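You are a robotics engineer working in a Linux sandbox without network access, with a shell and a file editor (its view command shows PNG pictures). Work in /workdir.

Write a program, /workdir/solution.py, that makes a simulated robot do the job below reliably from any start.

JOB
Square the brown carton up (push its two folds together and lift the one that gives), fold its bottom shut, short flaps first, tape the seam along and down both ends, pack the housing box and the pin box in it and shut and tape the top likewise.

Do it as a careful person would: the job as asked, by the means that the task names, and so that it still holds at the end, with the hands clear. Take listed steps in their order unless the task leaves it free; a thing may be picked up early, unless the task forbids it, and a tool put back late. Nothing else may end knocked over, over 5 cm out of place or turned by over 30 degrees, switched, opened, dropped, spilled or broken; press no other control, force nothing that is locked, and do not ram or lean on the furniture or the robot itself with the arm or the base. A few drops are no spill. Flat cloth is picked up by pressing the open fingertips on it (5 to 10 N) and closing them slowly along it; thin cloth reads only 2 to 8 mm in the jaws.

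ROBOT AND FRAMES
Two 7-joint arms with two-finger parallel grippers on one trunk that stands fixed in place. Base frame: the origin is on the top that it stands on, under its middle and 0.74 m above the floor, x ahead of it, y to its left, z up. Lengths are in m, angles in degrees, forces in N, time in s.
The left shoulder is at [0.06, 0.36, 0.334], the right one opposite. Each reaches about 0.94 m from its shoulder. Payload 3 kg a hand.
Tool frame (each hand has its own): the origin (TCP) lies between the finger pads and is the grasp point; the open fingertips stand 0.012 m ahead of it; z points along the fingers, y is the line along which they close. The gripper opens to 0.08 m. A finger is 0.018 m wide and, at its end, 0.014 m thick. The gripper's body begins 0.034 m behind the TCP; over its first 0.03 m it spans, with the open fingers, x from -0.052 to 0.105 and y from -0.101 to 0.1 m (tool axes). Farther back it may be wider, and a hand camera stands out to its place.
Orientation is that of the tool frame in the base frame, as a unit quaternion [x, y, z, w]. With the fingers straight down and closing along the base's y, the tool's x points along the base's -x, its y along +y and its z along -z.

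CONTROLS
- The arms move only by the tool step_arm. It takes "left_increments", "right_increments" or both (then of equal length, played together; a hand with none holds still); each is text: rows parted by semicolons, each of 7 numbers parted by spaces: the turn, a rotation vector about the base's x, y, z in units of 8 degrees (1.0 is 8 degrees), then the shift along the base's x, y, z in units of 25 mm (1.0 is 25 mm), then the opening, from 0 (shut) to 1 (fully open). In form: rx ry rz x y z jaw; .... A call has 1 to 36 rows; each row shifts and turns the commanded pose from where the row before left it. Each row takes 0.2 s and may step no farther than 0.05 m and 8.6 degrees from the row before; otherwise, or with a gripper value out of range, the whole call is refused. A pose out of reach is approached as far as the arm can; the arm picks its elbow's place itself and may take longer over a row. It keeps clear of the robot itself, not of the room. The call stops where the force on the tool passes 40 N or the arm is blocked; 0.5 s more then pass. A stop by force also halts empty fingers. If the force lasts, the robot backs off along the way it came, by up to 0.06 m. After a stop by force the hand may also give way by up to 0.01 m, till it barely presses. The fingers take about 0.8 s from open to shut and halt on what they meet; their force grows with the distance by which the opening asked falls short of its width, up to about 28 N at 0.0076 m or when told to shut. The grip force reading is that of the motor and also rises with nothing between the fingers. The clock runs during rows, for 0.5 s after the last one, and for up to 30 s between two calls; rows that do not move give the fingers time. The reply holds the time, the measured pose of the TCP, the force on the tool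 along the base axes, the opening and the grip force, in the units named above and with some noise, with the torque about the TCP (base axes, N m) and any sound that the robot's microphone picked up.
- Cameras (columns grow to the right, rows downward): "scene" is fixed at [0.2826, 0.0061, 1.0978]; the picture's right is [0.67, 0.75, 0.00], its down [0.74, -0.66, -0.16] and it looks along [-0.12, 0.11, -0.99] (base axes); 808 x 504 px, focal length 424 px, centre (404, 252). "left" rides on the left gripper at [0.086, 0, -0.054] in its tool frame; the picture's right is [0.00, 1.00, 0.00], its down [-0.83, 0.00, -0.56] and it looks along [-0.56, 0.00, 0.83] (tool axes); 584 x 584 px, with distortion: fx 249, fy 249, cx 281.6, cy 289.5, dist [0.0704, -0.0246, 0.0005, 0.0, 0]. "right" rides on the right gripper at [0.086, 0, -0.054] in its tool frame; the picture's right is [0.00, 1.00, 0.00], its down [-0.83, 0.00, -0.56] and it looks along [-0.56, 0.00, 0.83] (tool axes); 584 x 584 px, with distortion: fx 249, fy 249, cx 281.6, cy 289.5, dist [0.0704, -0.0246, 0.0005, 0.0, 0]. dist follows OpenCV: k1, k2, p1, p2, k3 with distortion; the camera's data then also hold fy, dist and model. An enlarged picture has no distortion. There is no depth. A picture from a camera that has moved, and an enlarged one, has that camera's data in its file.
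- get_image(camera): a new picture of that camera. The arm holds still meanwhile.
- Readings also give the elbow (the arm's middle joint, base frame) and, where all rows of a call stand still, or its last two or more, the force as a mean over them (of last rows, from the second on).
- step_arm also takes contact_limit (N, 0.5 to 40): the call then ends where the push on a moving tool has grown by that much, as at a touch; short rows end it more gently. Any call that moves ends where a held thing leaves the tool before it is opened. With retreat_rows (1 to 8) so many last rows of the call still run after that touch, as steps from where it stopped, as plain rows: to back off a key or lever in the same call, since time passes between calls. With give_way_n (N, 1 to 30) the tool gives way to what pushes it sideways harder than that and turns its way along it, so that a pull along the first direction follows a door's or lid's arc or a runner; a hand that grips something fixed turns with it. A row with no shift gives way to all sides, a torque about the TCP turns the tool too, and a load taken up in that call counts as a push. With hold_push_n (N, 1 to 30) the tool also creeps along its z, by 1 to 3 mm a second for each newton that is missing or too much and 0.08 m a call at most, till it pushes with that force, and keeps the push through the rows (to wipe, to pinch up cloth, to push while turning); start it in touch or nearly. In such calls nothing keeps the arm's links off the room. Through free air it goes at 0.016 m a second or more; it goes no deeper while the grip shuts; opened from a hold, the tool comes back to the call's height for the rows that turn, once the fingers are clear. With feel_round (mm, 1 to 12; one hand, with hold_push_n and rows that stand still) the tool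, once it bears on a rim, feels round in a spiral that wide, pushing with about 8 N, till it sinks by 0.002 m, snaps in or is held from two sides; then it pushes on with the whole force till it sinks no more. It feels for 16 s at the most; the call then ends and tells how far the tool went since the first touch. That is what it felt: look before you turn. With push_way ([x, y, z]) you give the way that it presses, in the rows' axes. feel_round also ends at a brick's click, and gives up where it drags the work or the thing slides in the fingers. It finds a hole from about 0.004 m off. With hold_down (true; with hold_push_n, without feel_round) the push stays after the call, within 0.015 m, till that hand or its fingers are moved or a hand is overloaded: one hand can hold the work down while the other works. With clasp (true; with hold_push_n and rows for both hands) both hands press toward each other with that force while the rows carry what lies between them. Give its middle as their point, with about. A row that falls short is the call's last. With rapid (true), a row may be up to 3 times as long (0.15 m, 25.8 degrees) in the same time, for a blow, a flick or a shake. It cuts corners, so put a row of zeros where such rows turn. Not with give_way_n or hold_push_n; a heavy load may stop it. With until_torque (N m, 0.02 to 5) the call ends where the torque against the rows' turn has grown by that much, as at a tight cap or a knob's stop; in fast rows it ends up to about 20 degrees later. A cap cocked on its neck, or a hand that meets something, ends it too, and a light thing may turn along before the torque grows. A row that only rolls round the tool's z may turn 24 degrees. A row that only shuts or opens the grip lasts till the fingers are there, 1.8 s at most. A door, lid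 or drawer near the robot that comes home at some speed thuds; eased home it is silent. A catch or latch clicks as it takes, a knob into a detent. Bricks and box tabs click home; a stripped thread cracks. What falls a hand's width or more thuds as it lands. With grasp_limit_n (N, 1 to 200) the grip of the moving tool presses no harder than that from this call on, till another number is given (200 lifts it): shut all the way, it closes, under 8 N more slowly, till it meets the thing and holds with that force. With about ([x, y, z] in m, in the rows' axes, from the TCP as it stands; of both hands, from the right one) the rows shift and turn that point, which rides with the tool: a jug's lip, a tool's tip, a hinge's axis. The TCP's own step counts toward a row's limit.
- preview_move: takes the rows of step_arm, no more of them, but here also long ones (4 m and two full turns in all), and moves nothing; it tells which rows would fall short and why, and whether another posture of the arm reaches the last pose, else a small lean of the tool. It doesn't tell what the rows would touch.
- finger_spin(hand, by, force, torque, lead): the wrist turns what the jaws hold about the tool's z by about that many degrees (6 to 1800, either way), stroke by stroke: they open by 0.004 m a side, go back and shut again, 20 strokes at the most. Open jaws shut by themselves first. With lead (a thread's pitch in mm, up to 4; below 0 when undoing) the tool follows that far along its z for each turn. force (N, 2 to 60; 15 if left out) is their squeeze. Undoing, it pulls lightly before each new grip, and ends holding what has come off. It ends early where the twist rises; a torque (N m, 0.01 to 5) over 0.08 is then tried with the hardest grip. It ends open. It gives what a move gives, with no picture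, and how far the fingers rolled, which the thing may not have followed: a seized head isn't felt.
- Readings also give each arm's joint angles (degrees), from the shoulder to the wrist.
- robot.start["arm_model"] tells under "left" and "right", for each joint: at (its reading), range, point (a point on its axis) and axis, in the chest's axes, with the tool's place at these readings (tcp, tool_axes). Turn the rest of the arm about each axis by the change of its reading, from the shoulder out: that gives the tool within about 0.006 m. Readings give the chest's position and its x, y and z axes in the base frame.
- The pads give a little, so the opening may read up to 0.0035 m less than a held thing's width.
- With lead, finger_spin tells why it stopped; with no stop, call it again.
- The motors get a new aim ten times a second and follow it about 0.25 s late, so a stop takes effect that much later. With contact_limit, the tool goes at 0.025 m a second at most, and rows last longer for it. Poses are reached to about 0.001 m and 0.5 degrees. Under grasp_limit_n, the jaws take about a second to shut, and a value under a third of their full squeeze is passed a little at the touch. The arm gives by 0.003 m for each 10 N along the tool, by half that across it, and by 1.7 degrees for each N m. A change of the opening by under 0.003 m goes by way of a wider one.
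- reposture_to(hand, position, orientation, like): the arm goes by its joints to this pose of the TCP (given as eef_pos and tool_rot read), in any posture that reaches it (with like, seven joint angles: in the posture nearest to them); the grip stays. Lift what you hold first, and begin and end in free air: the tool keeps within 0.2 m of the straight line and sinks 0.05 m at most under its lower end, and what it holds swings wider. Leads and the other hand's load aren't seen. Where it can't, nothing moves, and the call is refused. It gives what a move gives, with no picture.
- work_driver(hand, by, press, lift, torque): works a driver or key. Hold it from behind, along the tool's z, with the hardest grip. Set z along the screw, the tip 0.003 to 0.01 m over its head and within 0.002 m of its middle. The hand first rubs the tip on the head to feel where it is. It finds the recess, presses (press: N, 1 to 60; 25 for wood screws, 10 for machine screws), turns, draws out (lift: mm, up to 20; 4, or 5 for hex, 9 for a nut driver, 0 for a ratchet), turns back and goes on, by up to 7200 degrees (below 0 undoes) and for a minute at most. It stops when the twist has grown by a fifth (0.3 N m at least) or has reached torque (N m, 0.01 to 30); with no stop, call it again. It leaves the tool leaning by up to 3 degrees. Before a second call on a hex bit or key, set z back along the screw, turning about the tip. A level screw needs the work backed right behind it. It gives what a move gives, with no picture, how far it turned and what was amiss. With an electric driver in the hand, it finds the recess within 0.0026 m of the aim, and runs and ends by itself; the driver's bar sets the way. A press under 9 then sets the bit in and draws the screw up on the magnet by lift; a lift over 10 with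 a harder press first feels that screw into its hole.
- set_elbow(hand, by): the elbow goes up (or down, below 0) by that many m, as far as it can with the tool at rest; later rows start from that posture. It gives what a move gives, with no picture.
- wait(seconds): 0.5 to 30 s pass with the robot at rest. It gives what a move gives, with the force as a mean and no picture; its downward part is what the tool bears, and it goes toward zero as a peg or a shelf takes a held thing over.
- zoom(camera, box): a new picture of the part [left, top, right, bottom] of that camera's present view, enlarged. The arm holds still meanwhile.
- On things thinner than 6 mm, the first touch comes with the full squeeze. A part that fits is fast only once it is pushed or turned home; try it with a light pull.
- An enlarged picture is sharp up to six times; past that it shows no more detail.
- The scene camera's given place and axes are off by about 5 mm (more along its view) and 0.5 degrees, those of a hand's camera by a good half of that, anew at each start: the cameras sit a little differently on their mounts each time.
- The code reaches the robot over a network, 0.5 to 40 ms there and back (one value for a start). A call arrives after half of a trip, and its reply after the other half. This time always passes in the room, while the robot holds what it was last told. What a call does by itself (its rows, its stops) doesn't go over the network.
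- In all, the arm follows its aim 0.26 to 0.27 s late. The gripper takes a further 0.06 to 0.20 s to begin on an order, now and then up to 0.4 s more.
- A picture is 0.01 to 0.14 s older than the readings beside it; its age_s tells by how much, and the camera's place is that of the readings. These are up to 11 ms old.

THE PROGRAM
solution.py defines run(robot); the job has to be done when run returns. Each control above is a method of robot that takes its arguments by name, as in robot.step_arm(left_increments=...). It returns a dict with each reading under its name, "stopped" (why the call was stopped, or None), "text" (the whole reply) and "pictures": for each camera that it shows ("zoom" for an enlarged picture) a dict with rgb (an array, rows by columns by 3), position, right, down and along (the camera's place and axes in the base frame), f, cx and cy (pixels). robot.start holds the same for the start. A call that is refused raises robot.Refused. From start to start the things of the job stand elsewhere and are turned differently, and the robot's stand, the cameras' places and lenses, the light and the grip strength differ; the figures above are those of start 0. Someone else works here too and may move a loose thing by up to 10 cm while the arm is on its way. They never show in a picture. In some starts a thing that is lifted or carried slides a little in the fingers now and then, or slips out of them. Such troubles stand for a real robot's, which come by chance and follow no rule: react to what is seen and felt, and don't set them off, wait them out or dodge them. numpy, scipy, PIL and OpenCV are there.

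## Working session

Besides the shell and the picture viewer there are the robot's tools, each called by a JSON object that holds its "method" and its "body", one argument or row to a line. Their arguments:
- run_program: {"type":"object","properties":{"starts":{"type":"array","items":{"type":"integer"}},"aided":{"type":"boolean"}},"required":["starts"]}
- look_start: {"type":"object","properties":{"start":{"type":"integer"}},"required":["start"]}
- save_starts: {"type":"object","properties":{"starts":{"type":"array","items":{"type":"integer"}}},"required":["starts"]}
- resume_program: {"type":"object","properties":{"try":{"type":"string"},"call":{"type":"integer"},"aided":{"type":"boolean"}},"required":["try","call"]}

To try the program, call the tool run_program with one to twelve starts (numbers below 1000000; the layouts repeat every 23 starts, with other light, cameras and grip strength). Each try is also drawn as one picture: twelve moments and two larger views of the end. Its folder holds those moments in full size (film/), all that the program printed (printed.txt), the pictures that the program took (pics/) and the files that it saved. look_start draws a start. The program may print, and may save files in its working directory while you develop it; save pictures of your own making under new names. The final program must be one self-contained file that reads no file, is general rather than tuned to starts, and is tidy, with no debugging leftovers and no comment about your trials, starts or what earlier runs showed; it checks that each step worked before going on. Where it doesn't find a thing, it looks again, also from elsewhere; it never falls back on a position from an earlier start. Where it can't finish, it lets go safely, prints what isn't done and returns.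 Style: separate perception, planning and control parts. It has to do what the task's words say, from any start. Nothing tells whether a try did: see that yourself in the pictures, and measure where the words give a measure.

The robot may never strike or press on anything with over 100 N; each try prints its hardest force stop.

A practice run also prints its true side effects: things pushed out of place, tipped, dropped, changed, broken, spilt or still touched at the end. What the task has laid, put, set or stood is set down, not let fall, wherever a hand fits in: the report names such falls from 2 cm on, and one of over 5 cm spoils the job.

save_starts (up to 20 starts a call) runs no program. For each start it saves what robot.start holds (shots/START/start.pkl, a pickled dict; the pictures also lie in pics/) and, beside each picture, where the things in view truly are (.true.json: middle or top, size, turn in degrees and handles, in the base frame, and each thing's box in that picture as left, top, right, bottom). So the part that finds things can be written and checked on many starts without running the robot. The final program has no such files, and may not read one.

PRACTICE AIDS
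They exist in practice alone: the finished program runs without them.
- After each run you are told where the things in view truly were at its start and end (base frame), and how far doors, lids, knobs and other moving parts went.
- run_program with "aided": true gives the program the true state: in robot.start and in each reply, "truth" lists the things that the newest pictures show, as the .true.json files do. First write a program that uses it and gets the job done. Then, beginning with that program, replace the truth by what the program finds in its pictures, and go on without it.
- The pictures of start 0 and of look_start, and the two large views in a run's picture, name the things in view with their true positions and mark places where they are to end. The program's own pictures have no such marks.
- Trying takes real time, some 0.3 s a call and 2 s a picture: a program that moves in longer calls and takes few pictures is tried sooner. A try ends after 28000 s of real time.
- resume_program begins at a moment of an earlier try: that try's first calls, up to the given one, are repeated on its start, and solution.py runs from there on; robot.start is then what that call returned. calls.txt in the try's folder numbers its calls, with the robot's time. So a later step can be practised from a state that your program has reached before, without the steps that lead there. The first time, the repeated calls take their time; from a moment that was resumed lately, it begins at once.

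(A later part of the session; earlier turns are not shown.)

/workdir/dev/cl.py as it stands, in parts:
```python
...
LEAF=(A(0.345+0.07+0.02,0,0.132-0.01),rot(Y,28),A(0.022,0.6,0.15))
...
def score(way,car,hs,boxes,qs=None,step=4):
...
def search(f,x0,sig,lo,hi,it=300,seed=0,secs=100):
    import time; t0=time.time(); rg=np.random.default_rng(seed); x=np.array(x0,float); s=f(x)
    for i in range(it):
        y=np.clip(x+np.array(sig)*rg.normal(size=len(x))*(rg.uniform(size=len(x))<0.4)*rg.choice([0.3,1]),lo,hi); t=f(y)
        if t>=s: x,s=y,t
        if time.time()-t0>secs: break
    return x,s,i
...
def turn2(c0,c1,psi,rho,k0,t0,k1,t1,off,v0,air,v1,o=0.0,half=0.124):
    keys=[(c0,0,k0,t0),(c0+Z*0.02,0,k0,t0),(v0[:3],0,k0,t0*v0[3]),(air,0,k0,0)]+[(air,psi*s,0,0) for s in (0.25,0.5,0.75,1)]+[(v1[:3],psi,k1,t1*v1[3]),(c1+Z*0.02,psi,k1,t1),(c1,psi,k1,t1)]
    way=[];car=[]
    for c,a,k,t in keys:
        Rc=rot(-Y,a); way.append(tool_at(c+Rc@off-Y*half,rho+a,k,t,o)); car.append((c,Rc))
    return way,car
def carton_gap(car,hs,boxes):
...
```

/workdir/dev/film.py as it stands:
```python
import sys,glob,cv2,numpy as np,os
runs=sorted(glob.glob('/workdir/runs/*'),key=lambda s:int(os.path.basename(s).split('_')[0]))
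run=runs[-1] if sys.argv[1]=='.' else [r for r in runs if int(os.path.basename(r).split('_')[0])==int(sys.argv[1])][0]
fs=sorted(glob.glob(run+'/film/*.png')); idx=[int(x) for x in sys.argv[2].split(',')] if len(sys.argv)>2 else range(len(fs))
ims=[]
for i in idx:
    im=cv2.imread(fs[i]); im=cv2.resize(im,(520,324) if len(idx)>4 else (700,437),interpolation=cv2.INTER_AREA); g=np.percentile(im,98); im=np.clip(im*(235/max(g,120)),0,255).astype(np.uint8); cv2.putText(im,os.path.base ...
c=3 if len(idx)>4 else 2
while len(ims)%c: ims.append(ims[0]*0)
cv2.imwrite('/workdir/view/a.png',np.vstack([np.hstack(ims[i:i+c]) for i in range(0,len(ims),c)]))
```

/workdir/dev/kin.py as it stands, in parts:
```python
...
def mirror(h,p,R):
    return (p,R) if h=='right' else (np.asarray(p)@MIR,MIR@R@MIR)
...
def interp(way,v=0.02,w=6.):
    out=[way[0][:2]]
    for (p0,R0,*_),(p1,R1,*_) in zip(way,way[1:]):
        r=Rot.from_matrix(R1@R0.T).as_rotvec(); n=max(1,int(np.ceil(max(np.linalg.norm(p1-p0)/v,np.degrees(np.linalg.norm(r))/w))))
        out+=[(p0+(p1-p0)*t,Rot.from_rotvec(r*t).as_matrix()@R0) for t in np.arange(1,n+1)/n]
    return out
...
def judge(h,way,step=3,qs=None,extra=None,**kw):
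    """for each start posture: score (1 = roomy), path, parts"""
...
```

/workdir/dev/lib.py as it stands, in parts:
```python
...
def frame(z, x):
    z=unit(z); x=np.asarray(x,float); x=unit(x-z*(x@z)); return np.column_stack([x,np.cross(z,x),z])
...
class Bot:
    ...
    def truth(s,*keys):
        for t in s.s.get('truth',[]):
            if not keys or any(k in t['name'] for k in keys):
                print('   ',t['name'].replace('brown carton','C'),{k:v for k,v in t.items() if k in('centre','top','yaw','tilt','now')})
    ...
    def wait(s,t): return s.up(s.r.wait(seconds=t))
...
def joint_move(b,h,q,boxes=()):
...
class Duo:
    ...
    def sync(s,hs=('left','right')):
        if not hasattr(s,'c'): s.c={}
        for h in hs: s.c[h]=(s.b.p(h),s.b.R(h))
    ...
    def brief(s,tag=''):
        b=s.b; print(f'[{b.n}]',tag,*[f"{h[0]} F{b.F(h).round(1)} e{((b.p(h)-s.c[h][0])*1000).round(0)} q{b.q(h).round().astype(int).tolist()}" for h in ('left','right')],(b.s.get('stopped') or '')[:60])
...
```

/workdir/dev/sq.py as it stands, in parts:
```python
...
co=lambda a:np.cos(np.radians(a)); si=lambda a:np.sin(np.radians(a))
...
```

```bash
cd /workdir; cat > dev/t.py <<'E'
from cl import *
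import sys
HS=A(0.135,0.124,0.089)
job=sys.argv[1]
def mk(v):
    w,t0,t1,xa,za,x0,z0,f0,x1,z1,f1,y0=v
    if job=='A': a=(A(0.2,y0,0.089),A(0.2,0,0.135),90,w-90,1,t0,0,t1,A(-0.01,0,0))
    if job=='B': a=(A(0.2,y0,0.089),A(0.2,0,0.135),-90,w-90,1,t0,2,t1,A(-0.01,0,0))
    if job=='F+': a=(A(0.2,0,0.135),A(0.2,0,0.055),180,w+90,3,t0,1,t1,A(0,0,-0.015))
    if job=='F-': a=(A(0.2,0,0.135),A(0.2,0,0.055),-180,w+90,3,t0,1,t1,A(0,0,-0.015))
    return turn2(*a,A(x0,0,z0,f0),A(xa,0,za),A(x1,0,z1,f1))
boxes=[] if job=='A' else [LEAF]
hs=HS if job in 'AB' else A(0.089,0.124,0.135)
def f(v,say=False):
    way,car=mk(v); o=score(way,car,hs,boxes,step=5); g=carton_gap(car[:-2] if job[0]=='F' else car,hs,boxes)
    if say: print(kin.say(o),g)
    return -9 if not o else min(o[0][0],g/0.02)+0.03*np.minimum(o[0][2],1).mean()
x,s,i=search(f,[5,26,26,0.28,0.22,0.24,0.18,0.7,0.24,0.18,0.7,float(sys.argv[2])],[6,3,3,.03,.04,.02,.02,.2,.02,.02,.2,0],[-20,15,15,.22,.18,.2,.15,0,.2,.15,0,-1],[30,26,26,.42,.5,.4,.4,1,.4,.4,1,1],it=1000,secs=50)
print(job,x.round(3).tolist(),round(s,2),i); f(x,True)
E
cd dev; export OMP_NUM_THREADS=1; ( (python t.py A 0; python t.py A -0.08; python t.py F+ 0) > /tmp/a.txt &  (python t.py B 0; python t.py B -0.08; python t.py F- 0) > /tmp/b.txt; wait); cat /tmp/a.txt /tmp/b.txt
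```

```text
A [-6.7, 22.115, 26.0, 0.42, 0.18, 0.274, 0.208, 0.993, 0.298, 0.15, 0.888, 0.0] 0.53 553
0.50 [0.5 0.8 4.9 1.5 3.7 1.7] [17, 32, -7, 160, 78, 94, -7] -> [19, 24, -10, 162, 74, 95, -90] 0.010000000000000002
A [-13.619, 26.0, 26.0, 0.376, 0.18, 0.305, 0.278, 0.859, 0.321, 0.15, 0.0, -0.08] 0.42 557
0.40 [0.5 0.4 5.2 1.4 3.7 1.5] [-14, 35, 2, 157, 52, 87, 3] -> [-5, 27, 10, 161, 69, 89, -83] 0.010000000000000002
F+ [-20.0, 23.142, 26.0, 0.22, 0.291, 0.282, 0.181, 0.0, 0.234, 0.29, 0.949, 0.0] -2.39 395
-2.38 [-2.4 -2.4  1.1  0.8  3.8  0.5] [-113, 95, 31, 165, -43, 55, -87] -> [-136, 112, 19, 154, -63, 80, -257] 0.008772969678261492
B [-13.776, 21.004, 20.821, 0.27, 0.18, 0.263, 0.17, 1.0, 0.259, 0.171, 0.385, 0.0] -0.04 764
-0.06 [-0.1  0.5  0.9  1.2  3.9  1.6] [-52, 50, 40, 163, 53, 57, 13] -> [-59, 36, 53, 168, 60, 65, 107] -0.0011108900620240125
B [-19.23, 20.797, 22.059, 0.27, 0.18, 0.259, 0.172, 0.691, 0.239, 0.15, 0.292, -0.08] -0.04 776
-0.06 [-0.1  0.3  0.9  1.1  3.8  1.5] [-61, 44, 31, 162, 36, 67, 23] -> [-57, 37, 50, 167, 58, 67, 112] -0.0011462849570738603
F- [5.46, 24.273, 17.217, 0.271, 0.18, 0.2, 0.206, 0.897, 0.263, 0.15, 1.0, 0.0] -0.08 496
-0.10 [-0.1  0.6  0.9  1.1  3.9  1. ] [-59, 37, 55, 167, 56, 57, -177] -> [-50, 48, 41, 164, 61, 51, -9] -0.0015989720451223075
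```

```bash
cd /workdir; sed -i 's/^x,s,i=search(f,\[5,26,26,0.28,0.22,0.24,0.18,0.7,0.24,0.18,0.7,float(sys.argv\[2\])\]/za=float(sys.argv[3])\nx,s,i=search(f,[0,26,26,0.16+za*0.45,za,0.26,0.2,1,0.26,0.22,1,float(sys.argv[2])]/' dev/t.py; cd dev; export OMP_NUM_THREADS=1; ( (python t.py B 0 0.3; python t.py B 0 0.45; python t.py B -0.08 0.4; python t.py B 0 0.25) > /tmp/a.txt &  (python t.py F- 0 0.3; python t.py F- 0 0.45;  python t.py F- 0 0.25; python t.py F- 0 0.38) > /tmp/b.txt; wait); cat /tmp/a.txt /tmp/b.txt
```

```text
B [9.715, 25.53, 23.338, 0.335, 0.306, 0.235, 0.212, 1.0, 0.271, 0.165, 0.603, 0.0] 0.1 535
0.08 [0.1 0.5 4.1 1.4 3.8 2.4] [13, 25, -2, 163, 76, 85, -17] -> [14, 10, -4, 169, 76, 87, 82] 0.0016004322659232979
B [13.813, 26.0, 26.0, 0.345, 0.327, 0.278, 0.216, 0.977, 0.295, 0.249, 1.0, 0.0] 0.17 662
0.15 [0.1 0.8 4.  1.4 3.7 2.6] [-16, 26, 24, 164, 71, 72, -17] -> [-15, 9, 25, 169, 73, 81, 81] 0.0032073161228179294
B [14.934, 26.0, 26.0, 0.344, 0.327, 0.285, 0.218, 0.828, 0.282, 0.181, 0.575, -0.08] 0.18 539
0.16 [0.2 0.3 3.3 1.4 3.7 2.6] [33, 29, -34, 163, 66, 95, -27] -> [44, 9, -32, 169, 77, 89, 79] 0.003294368567100683
B [3.762, 18.928, 23.98, 0.32, 0.275, 0.242, 0.219, 1.0, 0.244, 0.169, 0.347, 0.0] 0.02 594
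-0.01 [-0.   0.5  3.4  1.4  3.8  2.1] [30, 30, -18, 164, 84, 97, -17] -> [33, 14, -23, 167, 77, 94, 85] -7.406358356235217e-05
F- [-2.143, 23.142, 15.63, 0.404, 0.464, 0.296, 0.243, 0.818, 0.302, 0.18, 0.975, 0.0] 0.45 355
0.43 [0.4 0.4 2.4 1.4 0.5 0.7] [89, 62, -61, 163, 98, 145, -187] -> [136, -47, -144, 163, 64, 57, -5] 0.01999999999999999
F- [12.281, 26.0, 18.248, 0.42, 0.474, 0.261, 0.205, 1.0, 0.268, 0.159, 1.0, 0.0] 0.4 383
0.37 [0.4 0.7 2.6 1.4 3.  1.4] [-93, -46, 116, 165, 92, 126, -197] -> [-42, 42, 39, 164, 67, 56, -18] 0.01999999999999999
F- [5.239, 26.0, 15.0, 0.405, 0.403, 0.289, 0.215, 0.743, 0.281, 0.159, 1.0, 0.0] 0.41 434
0.39 [0.4 0.4 5.  1.5 3.8 1. ] [-2, 20, 10, 164, 72, 84, -187] -> [0, 34, 6, 162, 81, 83, -20] 0.00947554012514354
F- [-2.576, 22.812, 17.419, 0.404, 0.46, 0.262, 0.195, 0.907, 0.301, 0.2, 0.895, 0.0] 0.46 333
0.44 [0.4 0.4 2.6 1.4 0.9 0.7] [87, 60, -60, 163, 97, 143, -187] -> [137, -46, -144, 162, 63, 58, -4] 0.01999999999999999
```

```bash
cd /workdir; cat >> dev/cl.py <<'E'
def tip_pose(h,c,yaw,roll,t=26,w=0,gap=0.0,half=0.124):
    """shut fingertips on a short wall; the tool's axis meets the wall opposite c. roll 0 = camera up, positive = +x goes up"""
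    e=A(co(w),0,si(w)); R=rot(np.cross(Y,-e),t)@frame(Y,Z)@rot(-Z,roll); n=R.T@Y
    p=-Y*(half+gap)-R[:,2]*(0.012+(0.009*abs(n[0])+0.014*abs(n[1]))/n[2])
    p,R=kin.mirror(h,p,R); G=rot(Z,yaw); return c+G@p,G@R
def txt(b): return [l for l in b.s['text'].split('\n') if not any(l.startswith(k) for k in ('time_s','left','right','chest'))]
E
cat > solution.py <<'E'
import sys; sys.path.insert(0,'/workdir/dev')
from cl import *
def run(robot):
    b=Bot(robot); d=Duo(b); b.jaw['left']=0; b.jaw['right']=0.75
    c0=A(0.242,-0.065,0.089); box=[(c0,rot(Z,-2),A(0.135,0.124,0.089))]
    d.rel('left',Z*0.05); d.brief(); print(txt(b))
    air=A(0.25,0,0.19); c1=A(0.2,0,0.135)
    def way(h):
        return [tip_pose(h,c0,-2,0,gap=0.025),tip_pose(h,c0,-2,0),tip_pose(h,c0+Z*0.03,-2,0)]+[tip_pose(h,air,0,r) for r in range(0,101,10)]+[tip_pose(h,c1+Z*0.02,0,100),tip_pose(h,c1,0,100)]
    for h in ('right','left'):
        o=kin.judge(h,way(h)); print(kin.say(o)); joint_move(b,h,o[0][1][0],box); d.sync([h]); d.mv(h,jaw=0,settle=0); d.brief()
    W={h:way(h) for h in ('left','right')}
    d.go(**{h:tip_pose(h,c0,-2,0,gap=0.004) for h in W},v=0.005); d.brief('near'); ang(b)
    for h in W: d.c[h]=W[h][1]
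    kw=dict(clasp=True,hold_push_n=10)
    d.go(**{h:W[h][1] for h in W},settle=8,**kw); d.brief('clasp'); print(txt(b)); print(b.p('left'),b.p('right')); ang(b)
    d.go(**{h:W[h][2:4] for h in W},v=0.01,**kw); d.brief('lift'); print(txt(b)); print(b.p('left'),b.p('right'),b.s['left_wrist_torque'],b.s['right_wrist_torque']); ang(b)
    for i in range(4,14,2):
        d.go(**{h:W[h][i:i+2] for h in W},v=0.01,**kw); d.brief('roll'); print(txt(b),b.s['left_wrist_torque'],b.s['right_wrist_torque']); ang(b)
    b.truth('carton')
E
```

```text
(no output)
```

{"method": "resume_program", "body": {
  "try": "026_start0",
  "call": 85,
  "aided": true
}}

```text
start 0: the program ran to its end; ended at 226 s after 34 calls; force stops 5, the hardest at 56 N; side effects: dp carton right is still touched; dp carton left is still touched; picture: runs/027_start0/film.png
truly, at the start (base frame, m): housing box middle [0.196, -0.172, 0.015], turned -57.0 degrees; brown carton inside top [0.16, 0.165, 0.089], turned 90.0 degrees; pin box middle [0.043, -0.122, 0.02], turned -80.0 degrees; brown carton back bottom flap middle [0.209, 0.335, 0.012], turned to 0.0 degrees (shut 90.0, open 0.0)
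truly, at the end (base frame, m): brown carton middle [0.337, -0.017, 0.195], turned 90.0 degrees; housing box middle [0.15, 0.78, 0.015], turned 0.0 degrees; brown carton inside top [0.248, -0.017, 0.236], turned 90.0 degrees; pin box middle [0.03, -0.178, 0.02], turned -116.0 degrees; brown carton right wall middle [0.252, 0.123, 0.189], turned to 77.2 degrees (shut 90.0, open 0.0); brown carton left wall middle [0.252, -0.12, 0.193], turned to 77.2 degrees (shut 90.0, open 0.0); brown carton right bottom flap middle [0.248, 0.125, 0.279], turned to -0.0 degrees (shut 90.0, open 0.0); brown carton left top flap middle [0.256, -0.122, 0.103], turned to 0.2 degrees (shut 90.0, open 0.0); brown carton right top flap middle [0.256, 0.121, 0.099], turned to -0.0 degrees (shut 90.0, open 0.0); brown carton left bottom flap middle [0.248, -0.118, 0.283], turned to 1.0 degrees (shut 90.0, open 0.0); brown carton back wall middle [0.167, 0.02, 0.187], turned to 102.8 degrees (shut 90.0, open 0.0); brown carton front top flap middle [0.341, -0.019, 0.102], turned to 0.4 degrees (shut 90.0, open 0.0); brown carton front bottom flap middle [0.332, -0.015, 0.289], turned to -0.0 degrees (shut 90.0, open 0.0); brown carton back bottom flap middle [0.162, 0.022, 0.28], turned to -0.4 degrees (shut 90.0, open 0.0); brown carton back top flap middle [0.171, 0.018, 0.093], turned to 0.0 degrees (shut 90.0, open 0.0)
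truly, parts that move: brown carton back bottom flap turns from 90 (shut) to 0 (open) degrees: 0 at the start, -1 to 0 on the way, -0.4 at the end; brown carton left wall turns from 90 (shut) to 0 (open) degrees: 86.5 at the start, 77.2 to 135 on the way, 77.2 at the end; brown carton right wall turns from 90 (shut) to 0 (open) degrees: 86.4 at the start, 77.2 to 135 on the way, 77.2 at the end; brown carton left bottom flap turns from 90 (shut) to 0 (open) degrees: 0.4 at the start, 0.3 to 1.2 on the way, 1 at the end; brown carton right bottom flap turns from 90 (shut) to 0 (open) degrees: -0 at the start, -0 to -0 on the way, -0 at the end; brown carton left top flap turns from 90 (shut) to 0 (open) degrees: 0.3 at the start, 0.2 to 0.3 on the way, 0.2 at the end; brown carton back wall turns from 90 (shut) to 0 (open) degrees: 93.6 at the start, 45 to 102.8 on the way, 102.8 at the end; brown carton right top flap turns from 90 (shut) to 0 (open) degrees: -0 at the start, -0 to -0 on the way, -0 at the end
hardest at 56 N'] [0.02, 0.0, 0.07] [-0.06, -0.01, -0.09]
     C:[0.28, -0.006, 0.108],90.0,19 fBf:-0.0 ftf:0.4 kBf:-0.4 ktf:0.0 kw:93.2 lBf:1.0 ltf:0.2 lw:86.8 rBf:-0.0 rtf:-0.0 rw:86.8
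[22] roll l F[ 0.2  9.7 -0.1] e[ 1. -3.  0.] q[82, 26, -72, 160, 79, 116, -35] r F[ 0.  -9.1 -0.5] e[-1.  2.  2.] q[88, 36, -77, 161, 83, 126, -36] 
['stops so far: 5, the hardest at 56 N'] [-0.03, 0.01, 0.09] [0.02, 0.01, -0.06]
     C:[0.304, -0.015, 0.122],91.0,38 fBf:-0.0 ftf:0.4 kBf:-0.4 ktf:0.0 kw:100.9 lBf:1.0 ltf:0.2 lw:79.1 rBf:-0.0 rtf:-0.0 rw:79.1
[24] roll l F[ 0.  11.  -0.6] e[ 1. -4.  0.] q[80, 24, -70, 160, 79, 115, -54] r F[-0.6 -9.9 -0.6] e[-1.  2.  3.] q[87, 34, -76, 161, 82, 124, -56] 
['stops so far: 5, the hardest at 56 N'] [-0.08, -0.02, 0.07] [0.03, -0.03, -0.06]
     C:[0.323, -0.017, 0.143],91.0,56 fBf:-0.0 ftf:0.4 kBf:-0.4 ktf:0.0 kw:101.8 lBf:1.0 ltf:0.2 lw:78.2 rBf:-0.0 rtf:-0.0 rw:78.2
[26] roll l F[-0.5  9.7 -0.2] e[ 0. -2.  1.] q[79, 22, -70, 161, 78, 112, -74] r F[-0.2 -9.6 -1.7] e[-1.  1.  1.] q[86, 32, -76, 161, 82, 122, -76] 
['stops so far: 5, the hardest at 56 N'] [-0.09, 0.01, 0.02] [0.02, -0.04, -0.04]
     C:[0.334, -0.017, 0.168],91.0,75 fBf:-0.0 ftf:0.4 kBf:-0.4 ktf:0.0 kw:102.8 lBf:1.0 ltf:0.2 lw:77.2 rBf:-0.0 rtf:-0.0 rw:77.2
[28] roll l F[-0.2  8.4  0.1] e[ 1. -2.  0.] q[77, 20, -68, 161, 78, 111, -93] r F[ 0.5 -8.5 -1.7] e[-2.  1.  2.] q[86, 30, -75, 161, 81, 120, -95] 
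['stops so far: 5, the hardest at 56 N'] [0.05, 0.02, 0.03] [-0.06, -0.01, -0.04]
     C:[0.337, -0.017, 0.195],90.0,93 fBf:-0.0 ftf:0.4 kBf:-0.4 ktf:0.0 kw:102.8 lBf:1.0 ltf:0.2 lw:77.2 rBf:-0.0 rtf:-0.0 rw:77.2
    C {'centre': [0.337, -0.017, 0.195], 'yaw': 90.0, 'tilt': 93}
    C inside {'top': [0.248, -0.017, 0.236], 'yaw': 90.0}
    C right wall {'centre': [0.252, 0.123, 0.189], 'now': 77.2}
    C left wall {'centre': [0.252, -0.12, 0.193], 'now': 77.2}
    C right bottom flap {'centre': [0.248, 0.125, 0.279], 'now': -0.0}
    C left top flap {'centre': [0.256, -0.122, 0.103], 'now': 0.2}
    C right top flap {'centre': [0.256, 0.121, 0.099], 'now': -0.0}
    C left bottom flap {'centre': [0.248, -0.118, 0.283], 'now': 1.0}
    C back wall {'centre': [0.167, 0.02, 0.187], 'now': 102.8}
    C front top flap {'centre': [0.341, -0.019, 0.102], 'now': 0.4}
    C front bottom flap {'centre': [0.332, -0.015, 0.289], 'now': -0.0}
    C back bottom flap {'centre': [0.162, 0.022, 0.28], 'now': -0.4}
    C back top flap {'centre': [0.171, 0.018, 0.093], 'now': 0.0}
```

```bash
cd /workdir; cat runs/027_start0/printed.txt | cut -c1-300 | head -32; python dev/film.py 27 8,9,10,11
```

```text
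[1]  l F[0.4 0.1 0. ] e[1. 0. 1.] q[83, -5, -21, 132, -14, 87, -17] r F[ 0.8  0.5 -0.1] e[ 0. -0.  0.] q[2, -1, -13, 172, -125, -18, 24] 
['stops so far: 5, the hardest at 56 N']
0.46 [0.5 0.9 3.3 1.5] [68, 75, -59, 149, 78, 147, -27] -> [93, 63, -66, 163, 96, 147, -107]
  via 2
  refused right [ 34.  72. -60. 124.  81. 140. -17.] [ 68.  75. -59. 149.  78. 147. -27.] {'base': 0.051, 'post': 0.173, 'self': 0.155, 'fold': 0.055, 'table': 0.029, 'other': -0.05} z [0.07 0.07 0.07 0.07 0.07 0.07 0.07 0.08 0.08 0.08 0.09 0.09] [ 0.2445 -0.2311  0.089 ]
  refused right [ 34.  72. -60. 124.  81. 140. -17.] [ 51.  73. -59. 136.  79. 143. -22.] {'base': 0.125, 'post': 0.227, 'self': 0.218, 'fold': 0.062, 'table': 0.029, 'other': 0.003} z [0.07 0.07 0.07 0.07 0.07 0.07 0.07 0.07 0.07 0.07 0.07 0.07] [ 0.3362 -0.2776  0.0731]
  refused right [ 34.  72. -60. 124.  81. 140. -17.] [ 51.  73. -59. 136.  79. 143. -22.] {'base': 0.125, 'post': 0.227, 'self': 0.218, 'fold': 0.062, 'table': 0.029, 'other': 0.003} z [0.07 0.07 0.07 0.07 0.07 0.07 0.07 0.07 0.07 0.07 0.07 0.07] [ 0.3362 -0.2776  0.0731]
  refused right [ 34.  72. -60. 124.  81. 140. -17.] [ 51.  73. -59. 136.  79. 143. -22.] {'base': 0.125, 'post': 0.227, 'self': 0.218, 'fold': 0.062, 'table': 0.029, 'other': 0.003} z [0.07 0.07 0.07 0.07 0.07 0.07 0.07 0.07 0.07 0.07 0.07 0.07] [ 0.3362 -0.2776  0.0731]
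  refused right [ 34.  72. -60. 124.  81. 140. -17.] [ 51.  73. -59. 136.  79. 143. -22.] {'base': 0.125, 'post': 0.227, 'self': 0.218, 'fold': 0.062, 'table': 0.029, 'other': 0.003} z [0.07 0.07 0.07 0.07 0.07 0.07 0.07 0.07 0.07 0.07 0.07 0.07] [ 0.3362 -0.2776  0.0731]
[7]  l F[-0.5  0.1 -0.5] e[0. 0. 1.] q[82, -5, -21, 132, -14, 87, -17] r F[-0.6 -0.5 -0.3] e[ 0.  0. -0.] q[34, 72, -60, 124, 81, 140, -17] 
0.46 [0.5 1.  3.  1.4] [79, 57, -54, 150, 99, 134, -3] -> [82, 45, -61, 163, 88, 128, -108]
  via 2
  joint_move off [ 96. -52. -13. 120.  -9.  87. -12.]
[8]  l p [0.1606 0.0665 0.6553] F [-0.4 -0.3  0.4] T [0.03, 0.05, -0.02] o 0.0 0.0 q [59, -49, 2, 119, 13, 88, -33]  
[12]  l F[0.7 0.  0.2] e[0. 0. 0.] q[75, 52, -51, 150, 96, 128, -4] r F[ 0.1  0.2 -0.5] e[ 0.  0. -0.] q[34, 72, -60, 124, 80, 140, -17] 
[14] near l F[ 0.5 -0.4 -0.3] e[ 1. -2.  0.] q[77, 50, -49, 150, 99, 126, -1] r F[-0.2  0.1 -0.3] e[-3.  1.  2.] q[64, 61, -55, 152, 79, 135, -20] 
     C:[0.242, -0.065, 0.002],88.0,0 fBf:-0.0 ftf:0.4 kBf:-0.4 ktf:0.0 kw:90.0 lBf:1.0 ltf:0.2 lw:90.0 rBf:-0.0 rtf:-0.0 rw:90.0
[16] clasp l F[-0.4 10.5  1.5] e[ 1. -2.  0.] q[77, 49, -49, 150, 100, 125, 0] r F[-0.9 -9.8  1.6] e[-2.  1.  2.] q[64, 60, -55, 152, 80, 134, -20] 
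['stops so far: 5, the hardest at 56 N']
[0.2564 0.0738 0.0891] [ 0.2437 -0.2049  0.091 ]
     C:[0.242, -0.065, 0.002],88.0,0 fBf:-0.0 ftf:0.4 kBf:-0.4 ktf:0.0 kw:90.1 lBf:1.0 ltf:0.2 lw:89.9 rBf:-0.0 rtf:-0.0 rw:89.9
[18] lift l F[0.4 9.2 0. ] e[ 1. -2.  0.] q[84, 30, -74, 160, 81, 120, 5] r F[ 0.2 -9.6 -0.4] e[-1.  0.  2.] q[89, 41, -78, 160, 84, 130, 3] 
['stops so far: 5, the hardest at 56 N']
[0.2589 0.1386 0.19  ] [ 0.257  -0.1405  0.1916] [-0.02, 0.01, 0.08] [-0.01, 0.0, -0.05]
     C:[0.252, -0.002, 0.102],90.0,1 fBf:-0.0 ftf:0.4 kBf:-0.4 ktf:0.0 kw:91.0 lBf:1.0 ltf:0.2 lw:89.0 rBf:-0.0 rtf:-0.0 rw:89.0
[20] roll l F[ 0.  10.7  0. ] e[ 1. -4.  0.] q[83, 28, -73, 160, 80, 118, -15] r F[ 0.8 -9.6 -0.7] e[-1.  1.  2.] q[89, 38, -78, 160, 83, 128, -16] 
['stops so far: 5, the hardest at 56 N'] [0.02, 0.0, 0.07] [-0.06, -0.01, -0.09]
     C:[0.28, -0.006, 0.108],90.0,19 fBf:-0.0 ftf:0.4 kBf:-0.4 ktf:0.0 kw:93.2 lBf:1.0 ltf:0.2 lw:86.8 rBf:-0.0 rtf:-0.0 rw:86.8
[22] roll l F[ 0.2  9.7 -0.1] e[ 1. -3.  0.] q[82, 26, -72, 160, 79, 116, -35] r F[ 0.  -9.1 -0.5] e[-1.  2.  2.] q[88, 36, -77, 161, 83, 126, -36] 
['stops so far: 5, the hardest at 56 N'] [-0.03, 0.01, 0.09] [0.02, 0.01, -0.06]
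     C:[0.304, -0.015, 0.122],91.0,38 fBf:-0.0 ftf:0.4 kBf:-0.4 ktf:0.0 kw:100.9 lBf:1.0 ltf:0.2 lw:79.1 rBf:-0.0 rtf:-0.0 rw:79.1
[24] roll l F[ 0.  11.  -0.6] e[ 1. -4.  0.] q[80, 24, -70, 160, 79, 115, -54] r F[-0.6 -9.9 -0.6] e[-1.  2.  3.] q[87, 34, -76, 161, 82, 124, -56] 
```

View /workdir/view/a.png

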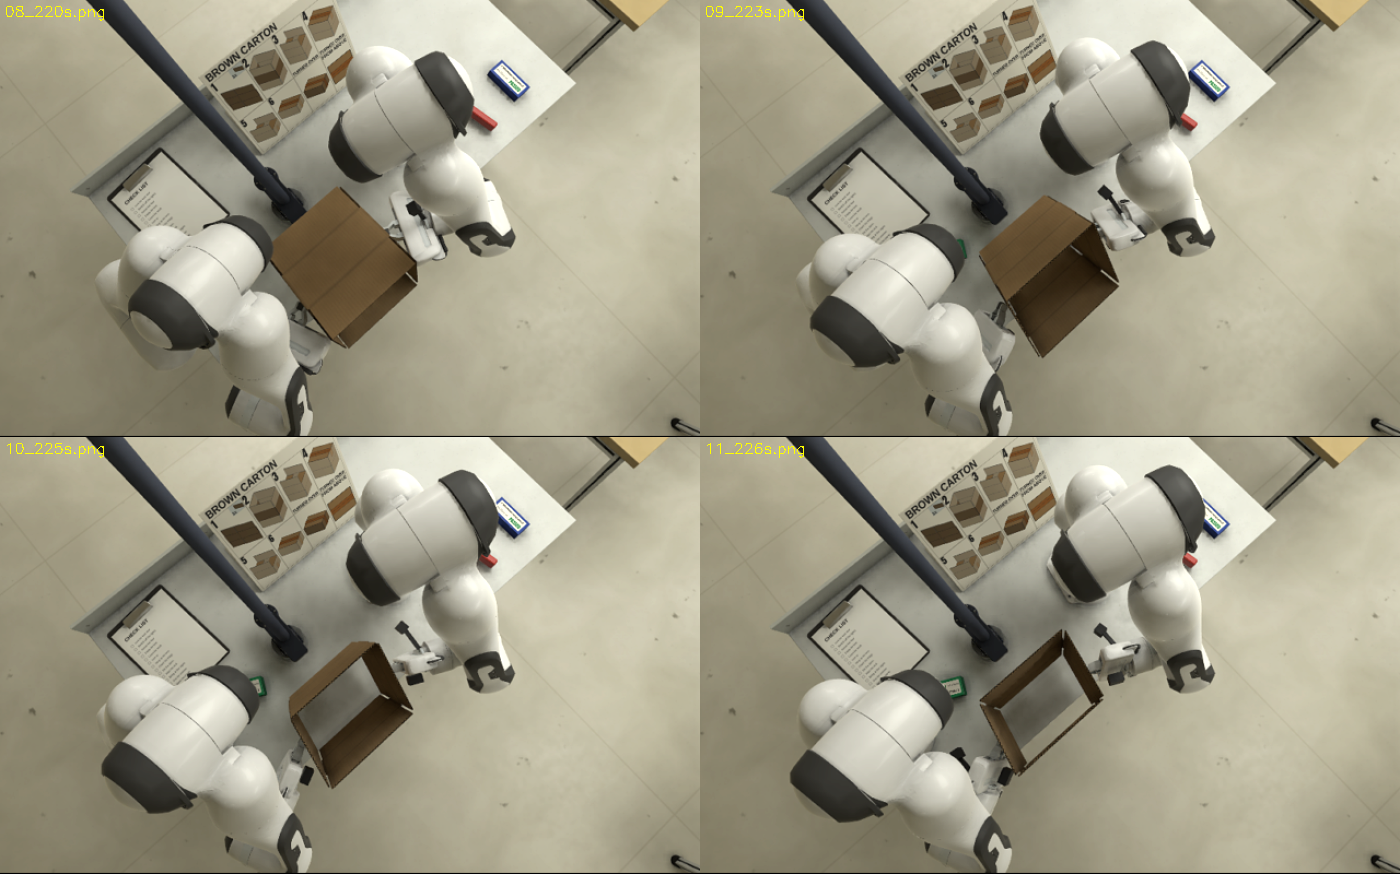

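```bash
cd /workdir
cat >> dev/cl.py <<'E'
def on_flap(Hh,u,a,r,R,press=0.0):
    dd=u*si(a)+Z*co(a); n=-u*co(a)+Z*si(a); m=R.T@n
    return Hh+dd*r+n*(0.004+0.009*abs(m[0])+0.014*abs(m[1])-press)-R[:,2]*0.012,R
def carton(b,cam='scene'):
    b.img(cam); T={t['name'].replace('brown carton','').strip():t for t in b.s['truth'] if 'carton' in t['name']}
    return T
def pick(d,h,ways,boxes=(),go=True,near=0.0003):
    b=d.b; res=[]
    for i,w in enumerate(ways):
        for s,p,parts in kin.judge(h,w,other=b.q(OTHER[h]),step=4)[:12]: res.append((min(s,0.7)-near*np.abs(p[0]-b.q(h)).sum(),s,i,p,parts))
    res.sort(key=lambda r:-r[0]); _,s,i,p,parts=res[0]
    print('pick',h,i,round(s,2),parts.round(1),p[0].round().astype(int).tolist(),p[-1].round().astype(int).tolist())
    if go: joint_move(b,h,p[0],boxes); d.sync([h])
    return i
E
cat > solution.py <<'E'
import sys; sys.path.insert(0,'/workdir/dev')
from cl import *
def run(robot):
    b=Bot(robot); d=Duo(b); b.jaw['left']=0; b.jaw['right']=0; HS=('left','right')
    air=A(0.25,0,0.19); c1=A(0.2,0,0.138); kw=dict(clasp=True,hold_push_n=8)
    for h in HS: d.c[h]=tip_pose(h,air,0,100)
    d.go(**{h:[tip_pose(h,air,0,97),tip_pose(h,c1+Z*0.02,0,97),tip_pose(h,c1,0,97)] for h in HS},v=0.007,**kw); d.brief('down'); ang(b)
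    d.go(**{h:tip_pose(h,c1,0,97,gap=0.03) for h in HS},v=0.004); d.brief('off'); ang(b)
    b.wait(3); ang(b); b.truth('carton')
    box=[(A(0.2,0,0.135),np.eye(3),A(0.1,0.135,0.135))]
    d.go(**{h:(d.c[h][0]+A(0.1,0.03 if h=='left' else -0.03,0.1),None) for h in HS})
    joint_move(b,'right',PARK,box); joint_move(b,'left',PARK,box); d.sync()
    T=carton(b); b.truth('carton')
E
```

```text
(no output)
```

{"method": "resume_program", "body": {
  "try": "027_start0",
  "call": 119,
  "aided": true
}}

```text
refused: call: 1 to 114 in that try
```

{"method": "resume_program", "body": {
  "try": "027_start0",
  "call": 114,
  "aided": true
}}

```text
start 0: the program ran to its end; ended at 246 s after 12 calls; force stops 0; side effects: none; picture: runs/028_start0/film.png
truly, at the start (base frame, m): housing box middle [0.196, -0.172, 0.015], turned -57.0 degrees; brown carton inside top [0.16, 0.165, 0.089], turned 90.0 degrees; pin box middle [0.043, -0.122, 0.02], turned -80.0 degrees; brown carton back bottom flap middle [0.209, 0.335, 0.012], turned to 0.0 degrees (shut 90.0, open 0.0)
truly, at the end (base frame, m): housing box middle [0.15, 0.78, 0.015], turned 0.0 degrees; brown carton inside top [0.199, -0.017, 0.181], turned 90.0 degrees; pin box middle [0.03, -0.178, 0.02], turned -116.0 degrees
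truly, parts that move: brown carton back bottom flap turns from 90 (shut) to 0 (open) degrees: 0 at the start, -0.4 to 0 on the way, -0.4 at the end; brown carton left wall turns from 90 (shut) to 0 (open) degrees: 90 at the start, 77.4 to 90 on the way, 77.4 at the end; brown carton left bottom flap turns from 90 (shut) to 0 (open) degrees: 1 at the start, 1 to 1 on the way, 1 at the end; brown carton back wall turns from 90 (shut) to 0 (open) degrees: 90 at the start, 90 to 102.6 on the way, 102.6 at the end; brown carton left top flap turns from 90 (shut) to 0 (open) degrees: 0.2 at the start, 0.2 to 0.2 on the way, 0.2 at the end; brown carton right wall turns from 90 (shut) to 0 (open) degrees: 90 at the start, 77.4 to 90 on the way, 77.4 at the end; brown carton right bottom flap turns from 90 (shut) to 0 (open) degrees: -0 at the start, -0 to -0 on the way, -0 at the end; brown carton back top flap turns from 90 (shut) to 0 (open) degrees: 0 at the start, 0 to 0.8 on the way, 0.8 at the end
[1] down l F[-0.1  7.6  2.4] e[-0. -2.  1.] q[70, 31, -54, 164, 83, 114, -103] r F[-0.3 -8.8  0.6] e[-2.  1.  1.] q[78, 37, -59, 164, 85, 120, -104] 
     C:[0.286, -0.017, 0.138],90.0,90 fBf:-0.0 ftf:0.5 kBf:-0.4 ktf:0.8 kw:102.6 lBf:1.0 ltf:0.2 lw:77.4 rBf:-0.0 rtf:-0.0 rw:77.4
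[3] off l F[0.  0.2 0.1] e[ 0. -4.  1.] q[66, 33, -55, 163, 77, 115, -106] r F[ 0.2 -0.5 -0.4] e[-1.  2.  2.] q[73, 40, -60, 163, 79, 122, -108] 
     C:[0.286, -0.016, 0.137],90.0,90 fBf:-0.0 ftf:0.5 kBf:-0.4 ktf:0.8 kw:102.6 lBf:1.0 ltf:0.2 lw:77.4 rBf:-0.0 rtf:-0.0 rw:77.4
     C:[0.286, -0.016, 0.137],90.0,90 fBf:-0.0 ftf:0.5 kBf:-0.4 ktf:0.8 kw:102.6 lBf:1.0 ltf:0.2 lw:77.4 rBf:-0.0 rtf:-0.0 rw:77.4
    C {'centre': [0.286, -0.016, 0.137], 'yaw': 90.0, 'tilt': 90}
    C inside {'top': [0.199, -0.017, 0.181], 'yaw': 90.0}
    C right wall {'centre': [0.2, 0.123, 0.137], 'now': 77.4}
    C left wall {'centre': [0.201, -0.12, 0.137], 'now': 77.4}
    C right bottom flap {'centre': [0.2, 0.123, 0.226], 'now': -0.0}
    C left bottom flap {'centre': [0.201, -0.12, 0.226], 'now': 1.0}
    C right top flap {'centre': [0.2, 0.123, 0.047], 'now': -0.0}
    C left top flap {'centre': [0.201, -0.12, 0.047], 'now': 0.2}
    C back wall {'centre': [0.116, 0.019, 0.137], 'now': 102.6}
    C front bottom flap {'centre': [0.286, -0.016, 0.23], 'now': -0.0}
    C back bottom flap {'centre': [0.116, 0.019, 0.23], 'now': -0.4}
    C front top flap {'centre': [0.285, -0.016, 0.043], 'now': 0.5}
    C back top flap {'centre': [0.116, 0.019, 0.043], 'now': 0.8}
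    C {'centre': [0.286, -0.016, 0.137], 'yaw': 90.0, 'tilt': 90}
    C inside {'top': [0.199, -0.017, 0.181], 'yaw': 90.0}
```

```bash
cd /workdir; cat > solution.py <<'E'
import sys; sys.path.insert(0,'/workdir/dev')
from cl import *
def tt(b,h):
    T=carton(b,h); print('    ',' '.join(f"{k}:{t.get('now',t.get('yaw'))}{t.get('centre',t.get('top'))}" for k,t in sorted(T.items()) if 'top' not in k and 'back w' not in k and 'inside' not in k).replace(' bottom flap','F').replace(' wall','W'))
    return T
def run(robot):
    b=Bot(robot); d=Duo(b); b.jaw['left']=0; b.jaw['right']=0; HS=('left','right')
    box=[(A(0.2,0,0.135),np.eye(3),A(0.1,0.135,0.135))]
    u=rot(Z,12.6)@Y; Hh=A(0.201,-0.118,0.1875)
    R=frame(-Z,rot(Z,0)@-X); off=X*0.026
    rr=lambda a:np.interp(a,[0,60,90,130],[0.072,0.055,0.045,0.04])
    P=lambda a:on_flap(Hh+off,u,a,rr(a),R)
    way=[(P(0)[0]-u*0.015+Z*0.05,R),(P(0)[0]-u*0.015,R)]+[P(a) for a in range(0,131,10)]
    pick(d,'left',[way],box); h='left'
    d.go(left=way[:3],v=0.01); d.brief('at'); print(tt(b,h))
    a0=0
    for a in (20,40,60,90):
        d.go(left=[P(x) for x in range(a0+10,a+1,10)],v=0.004,settle=5); print(a,b.F(h)); tt(b,h); a0=a
    d.go(left=[P(x) for x in range(80,19,-10)],v=0.004,settle=5); print('back',b.F(h)); tt(b,h)
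    d.go(left=[P(x) for x in range(30,111,10)],v=0.004,settle=5); print(110,b.F(h)); tt(b,h)
    d.go(left=[P(x) for x in range(100,39,-10)],v=0.004,settle=5); print('back',b.F(h)); tt(b,h)
    d.go(left=[P(x) for x in range(50,131,10)],v=0.004,settle=5); print(130,b.F(h)); tt(b,h)
    d.rel(h,Z*0.09,v=0.008); tt(b,h); b.wait(10); tt(b,h)
E
```

```text
(no output)
```

{"method": "resume_program", "body": {
  "try": "028_start0",
  "call": 126,
  "aided": true
}}

```text
start 0: the program ran to its end; ended at 307 s after 24 calls; force stops 0; side effects: none; picture: runs/029_start0/film.png
truly, at the start (base frame, m): housing box middle [0.196, -0.172, 0.015], turned -57.0 degrees; brown carton inside top [0.16, 0.165, 0.089], turned 90.0 degrees; pin box middle [0.043, -0.122, 0.02], turned -80.0 degrees; brown carton back bottom flap middle [0.209, 0.335, 0.012], turned to 0.0 degrees (shut 90.0, open 0.0)
truly, at the end (base frame, m): brown carton middle [0.293, 0.043, 0.137], turned 87.0 degrees; housing box middle [0.15, 0.78, 0.015], turned 0.0 degrees; brown carton inside top [0.207, 0.047, 0.181], turned 87.0 degrees; pin box middle [0.03, -0.178, 0.02], turned -116.0 degrees; brown carton left bottom flap middle [0.204, -0.039, 0.212], turned to 48.6 degrees (shut 90.0, open 0.0); brown carton left wall middle [0.201, -0.071, 0.137], turned to 87.7 degrees (shut 90.0, open 0.0); brown carton front bottom flap middle [0.295, 0.043, 0.23], turned to -1.5 degrees (shut 90.0, open 0.0); brown carton back bottom flap middle [0.12, 0.058, 0.23], turned to -1.1 degrees (shut 90.0, open 0.0); brown carton back wall middle [0.12, 0.058, 0.137], turned to 92.3 degrees (shut 90.0, open 0.0); brown carton left top flap middle [0.201, -0.071, 0.047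], turned to 0.2 degrees (shut 90.0, open 0.0); brown carton right bottom flap middle [0.213, 0.172, 0.226], turned to -0.1 degrees (shut 90.0, open 0.0); brown carton front top flap middle [0.292, 0.043, 0.043], turned to 1.5 degrees (shut 90.0, open 0.0); brown carton back top flap middle [0.121, 0.058, 0.043], turned to 0.1 degrees (shut 90.0, open 0.0); brown carton right wall middle [0.213, 0.172, 0.137], turned to 87.7 degrees (shut 90.0, open 0.0); brown carton right top flap middle [0.213, 0.172, 0.047], turned to -0.0 degrees (shut 90.0, open 0.0)
truly, parts that move: brown carton back bottom flap turns from 90 (shut) to 0 (open) degrees: 0 at the start, -6.3 to 0 on the way, -1.1 at the end; brown carton right wall turns from 90 (shut) to 0 (open) degrees: 78 at the start, 77.4 to 87.7 on the way, 87.7 at the end; brown carton left wall turns from 90 (shut) to 0 (open) degrees: 78 at the start, 77.4 to 87.7 on the way, 87.7 at the end; brown carton right bottom flap turns from 90 (shut) to 0 (open) degrees: -0 at the start, -0.1 to -0 on the way, -0.1 at the end; brown carton left top flap turns from 90 (shut) to 0 (open) degrees: 0.2 at the start, 0.2 to 0.2 on the way, 0.2 at the end; brown carton right top flap turns from 90 (shut) to 0 (open) degrees: -0 at the start, -0 to -0 on the way, -0 at the end; brown carton left bottom flap turns from 90 (shut) to 0 (open) degrees: 1 at the start, 1 to 90.7 on the way, 48.6 at the end; brown carton back wall turns from 90 (shut) to 0 (open) degrees: 102 at the start, 92.3 to 102.6 on the way, 92.3 at the end
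8, 0.0], 'pivot': [0.2, 0.128, 0.09], 'now': -0.0, 'shut_open': [90.0, 0.0]}}
20 [-0.2 -0.2 -0.1]
     :92.0[0.285, 0.016, 0.137] backF:-0.4[0.112, 0.036, 0.23] frontF:-0.0[0.285, 0.016, 0.23] leftF:1.8[0.202, -0.094, 0.226] leftW:81.4[0.202, -0.096, 0.137] rightF:-0.0[0.196, 0.148, 0.226] rightW:81.4[0.196, 0.148, 0.137]
40 [-0.1 -0.3 -0.3]
     :93.0[0.284, 0.041, 0.137] backF:-0.4[0.11, 0.055, 0.23] frontF:-0.0[0.284, 0.041, 0.23] leftF:2.9[0.203, -0.072, 0.226] leftW:82.3[0.203, -0.074, 0.137] rightF:-0.0[0.191, 0.17, 0.226] rightW:82.3[0.191, 0.17, 0.137]
60 [ 0.1 -0.5  0.4]
     :95.0[0.283, 0.065, 0.137] backF:-0.4[0.11, 0.072, 0.23] frontF:-0.4[0.284, 0.065, 0.23] leftF:5.8[0.207, -0.049, 0.226] leftW:82.6[0.207, -0.053, 0.137] rightF:-0.1[0.186, 0.19, 0.226] rightW:82.6[0.186, 0.19, 0.137]
90 [-0.5 -0.8 19.3]
     :93.0[0.287, 0.048, 0.15] backF:-3.3[0.111, 0.043, 0.243] frontF:-3.0[0.289, 0.036, 0.243] leftF:49.1[0.207, -0.047, 0.213] leftW:84.6[0.206, -0.07, 0.135] rightF:-0.1[0.194, 0.161, 0.254] rightW:84.6[0.194, 0.172, 0.165]
back [-0.3 -0.5  0.2]
     :92.0[0.289, 0.063, 0.137] backF:-1.5[0.114, 0.072, 0.23] frontF:-1.5[0.29, 0.063, 0.23] leftF:23.6[0.206, -0.037, 0.223] leftW:85.3[0.205, -0.054, 0.137] rightF:-0.1[0.199, 0.189, 0.226] rightW:85.3[0.199, 0.189, 0.137]
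110 [ 0.5 -0.3 14.2]
     :89.0[0.293, 0.04, 0.152] backF:-6.3[0.114, 0.037, 0.245] frontF:-1.5[0.294, 0.026, 0.245] leftF:80.3[0.206, -0.041, 0.194] leftW:87.5[0.204, -0.075, 0.134] rightF:-0.1[0.208, 0.152, 0.259] rightW:87.5[0.209, 0.166, 0.171]
back [ 0.1  0.2 -0.5]
     :90.0[0.287, 0.05, 0.137] backF:-1.4[0.113, 0.061, 0.23] frontF:-1.5[0.288, 0.05, 0.23] leftF:41.6[0.202, -0.038, 0.216] leftW:86.2[0.2, -0.066, 0.137] rightF:-0.1[0.201, 0.177, 0.226] rightW:86.2[0.201, 0.177, 0.137]
130 [-1.5  1.8 33.2]
     :88.0[0.294, 0.038, 0.142] backF:-1.0[0.12, 0.047, 0.236] frontF:-1.5[0.295, 0.033, 0.236] leftF:90.7[0.205, -0.036, 0.184] leftW:87.7[0.202, -0.077, 0.136] rightF:-0.1[0.212, 0.162, 0.238] rightW:87.7[0.213, 0.166, 0.148]
     :87.0[0.293, 0.043, 0.137] backF:-1.1[0.12, 0.058, 0.23] frontF:-1.5[0.295, 0.043, 0.23] leftF:48.6[0.204, -0.039, 0.212] leftW:87.7[0.201, -0.071, 0.137] rightF:-0.1[0.213, 0.172, 0.226] rightW:87.7[0.213, 0.172, 0.137]
     :87.0[0.293, 0.043, 0.137] backF:-1.1[0.12, 0.058, 0.23] frontF:-1.5[0.295, 0.043, 0.23] leftF:48.6[0.204, -0.039, 0.212] leftW:87.7[0.201, -0.071, 0.137] rightF:-0.1[0.213, 0.172, 0.226] rightW:87.7[0.213, 0.172, 0.137]
```

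```bash
cd /workdir
cat >> dev/cl.py <<'E'
def tt(b,h):
    T=carton(b,h); print('    ',' '.join(f"{k}:{t.get('now',t.get('yaw'))}{t.get('centre',t.get('top'))}" for k,t in sorted(T.items()) if 'top' not in k and 'back w' not in k and 'inside' not in k and 'right w' not in k).replace(' bottom flap','F').replace(' wall','W'))
    return T
E
cat > solution.py <<'E'
import sys; sys.path.insert(0,'/workdir/dev')
from cl import *
def run(robot):
    b=Bot(robot); d=Duo(b); b.jaw['left']=0; b.jaw['right']=0; HS=('left','right'); h='left'
    T=tt(b,h); print(T['left bottom flap'],T['right bottom flap'],T['front bottom flap'])
    u=rot(Z,-2)@Y; Hh=A(0.201,-0.069,0.1875)
    R=frame(-Z,rot(Z,-2)@-X); off=X*0.026
    P=lambda a,r=0.055:on_flap(Hh+off,u,a,r,R)
    d.go(left=[(P(50)[0]+Z*0.03,R),P(50)],v=0.01); d.brief('at'); tt(b,h)
    a0=50
    for a in (70,90,110,130):
        d.go(left=[P(x) for x in range(a0+10,a+1,10)],v=0.004,settle=5); print(a,b.F(h),b.s['stopped']); tt(b,h); a0=a
    d.go(left=[P(x) for x in range(120,59,-10)],v=0.004,settle=5); print('back',b.F(h)); T=tt(b,h)
    d.rel(h,Z*0.1,v=0.01); T=tt(b,h)
    # other short flap by its edge
    Hh=np.array(T['right bottom flap']['pivot']); Hh[2]=0.1875; u=-u; Hh+=u*0.002
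    top=Hh+off+Z*(0.085+0.012)
    d.go(left=[(top+Z*0.03,R),(top+Z*0.008,R)]); d.mv(h,top-Z*0.006,v=0.001,contact_limit=2); d.brief('edge'); print(b.p(h),top); tt(b,h)
    p0=b.p(h); d.sync()
    for a in (10,20,30,45,60):
        d.mv(h,p0+u*0.083*si(a)-Z*(0.085*(1-co(a))+0.0005+0.0001*a),v=0.003,settle=4); print(a,b.F(h)); tt(b,h)
E
```

```text
(no output)
```

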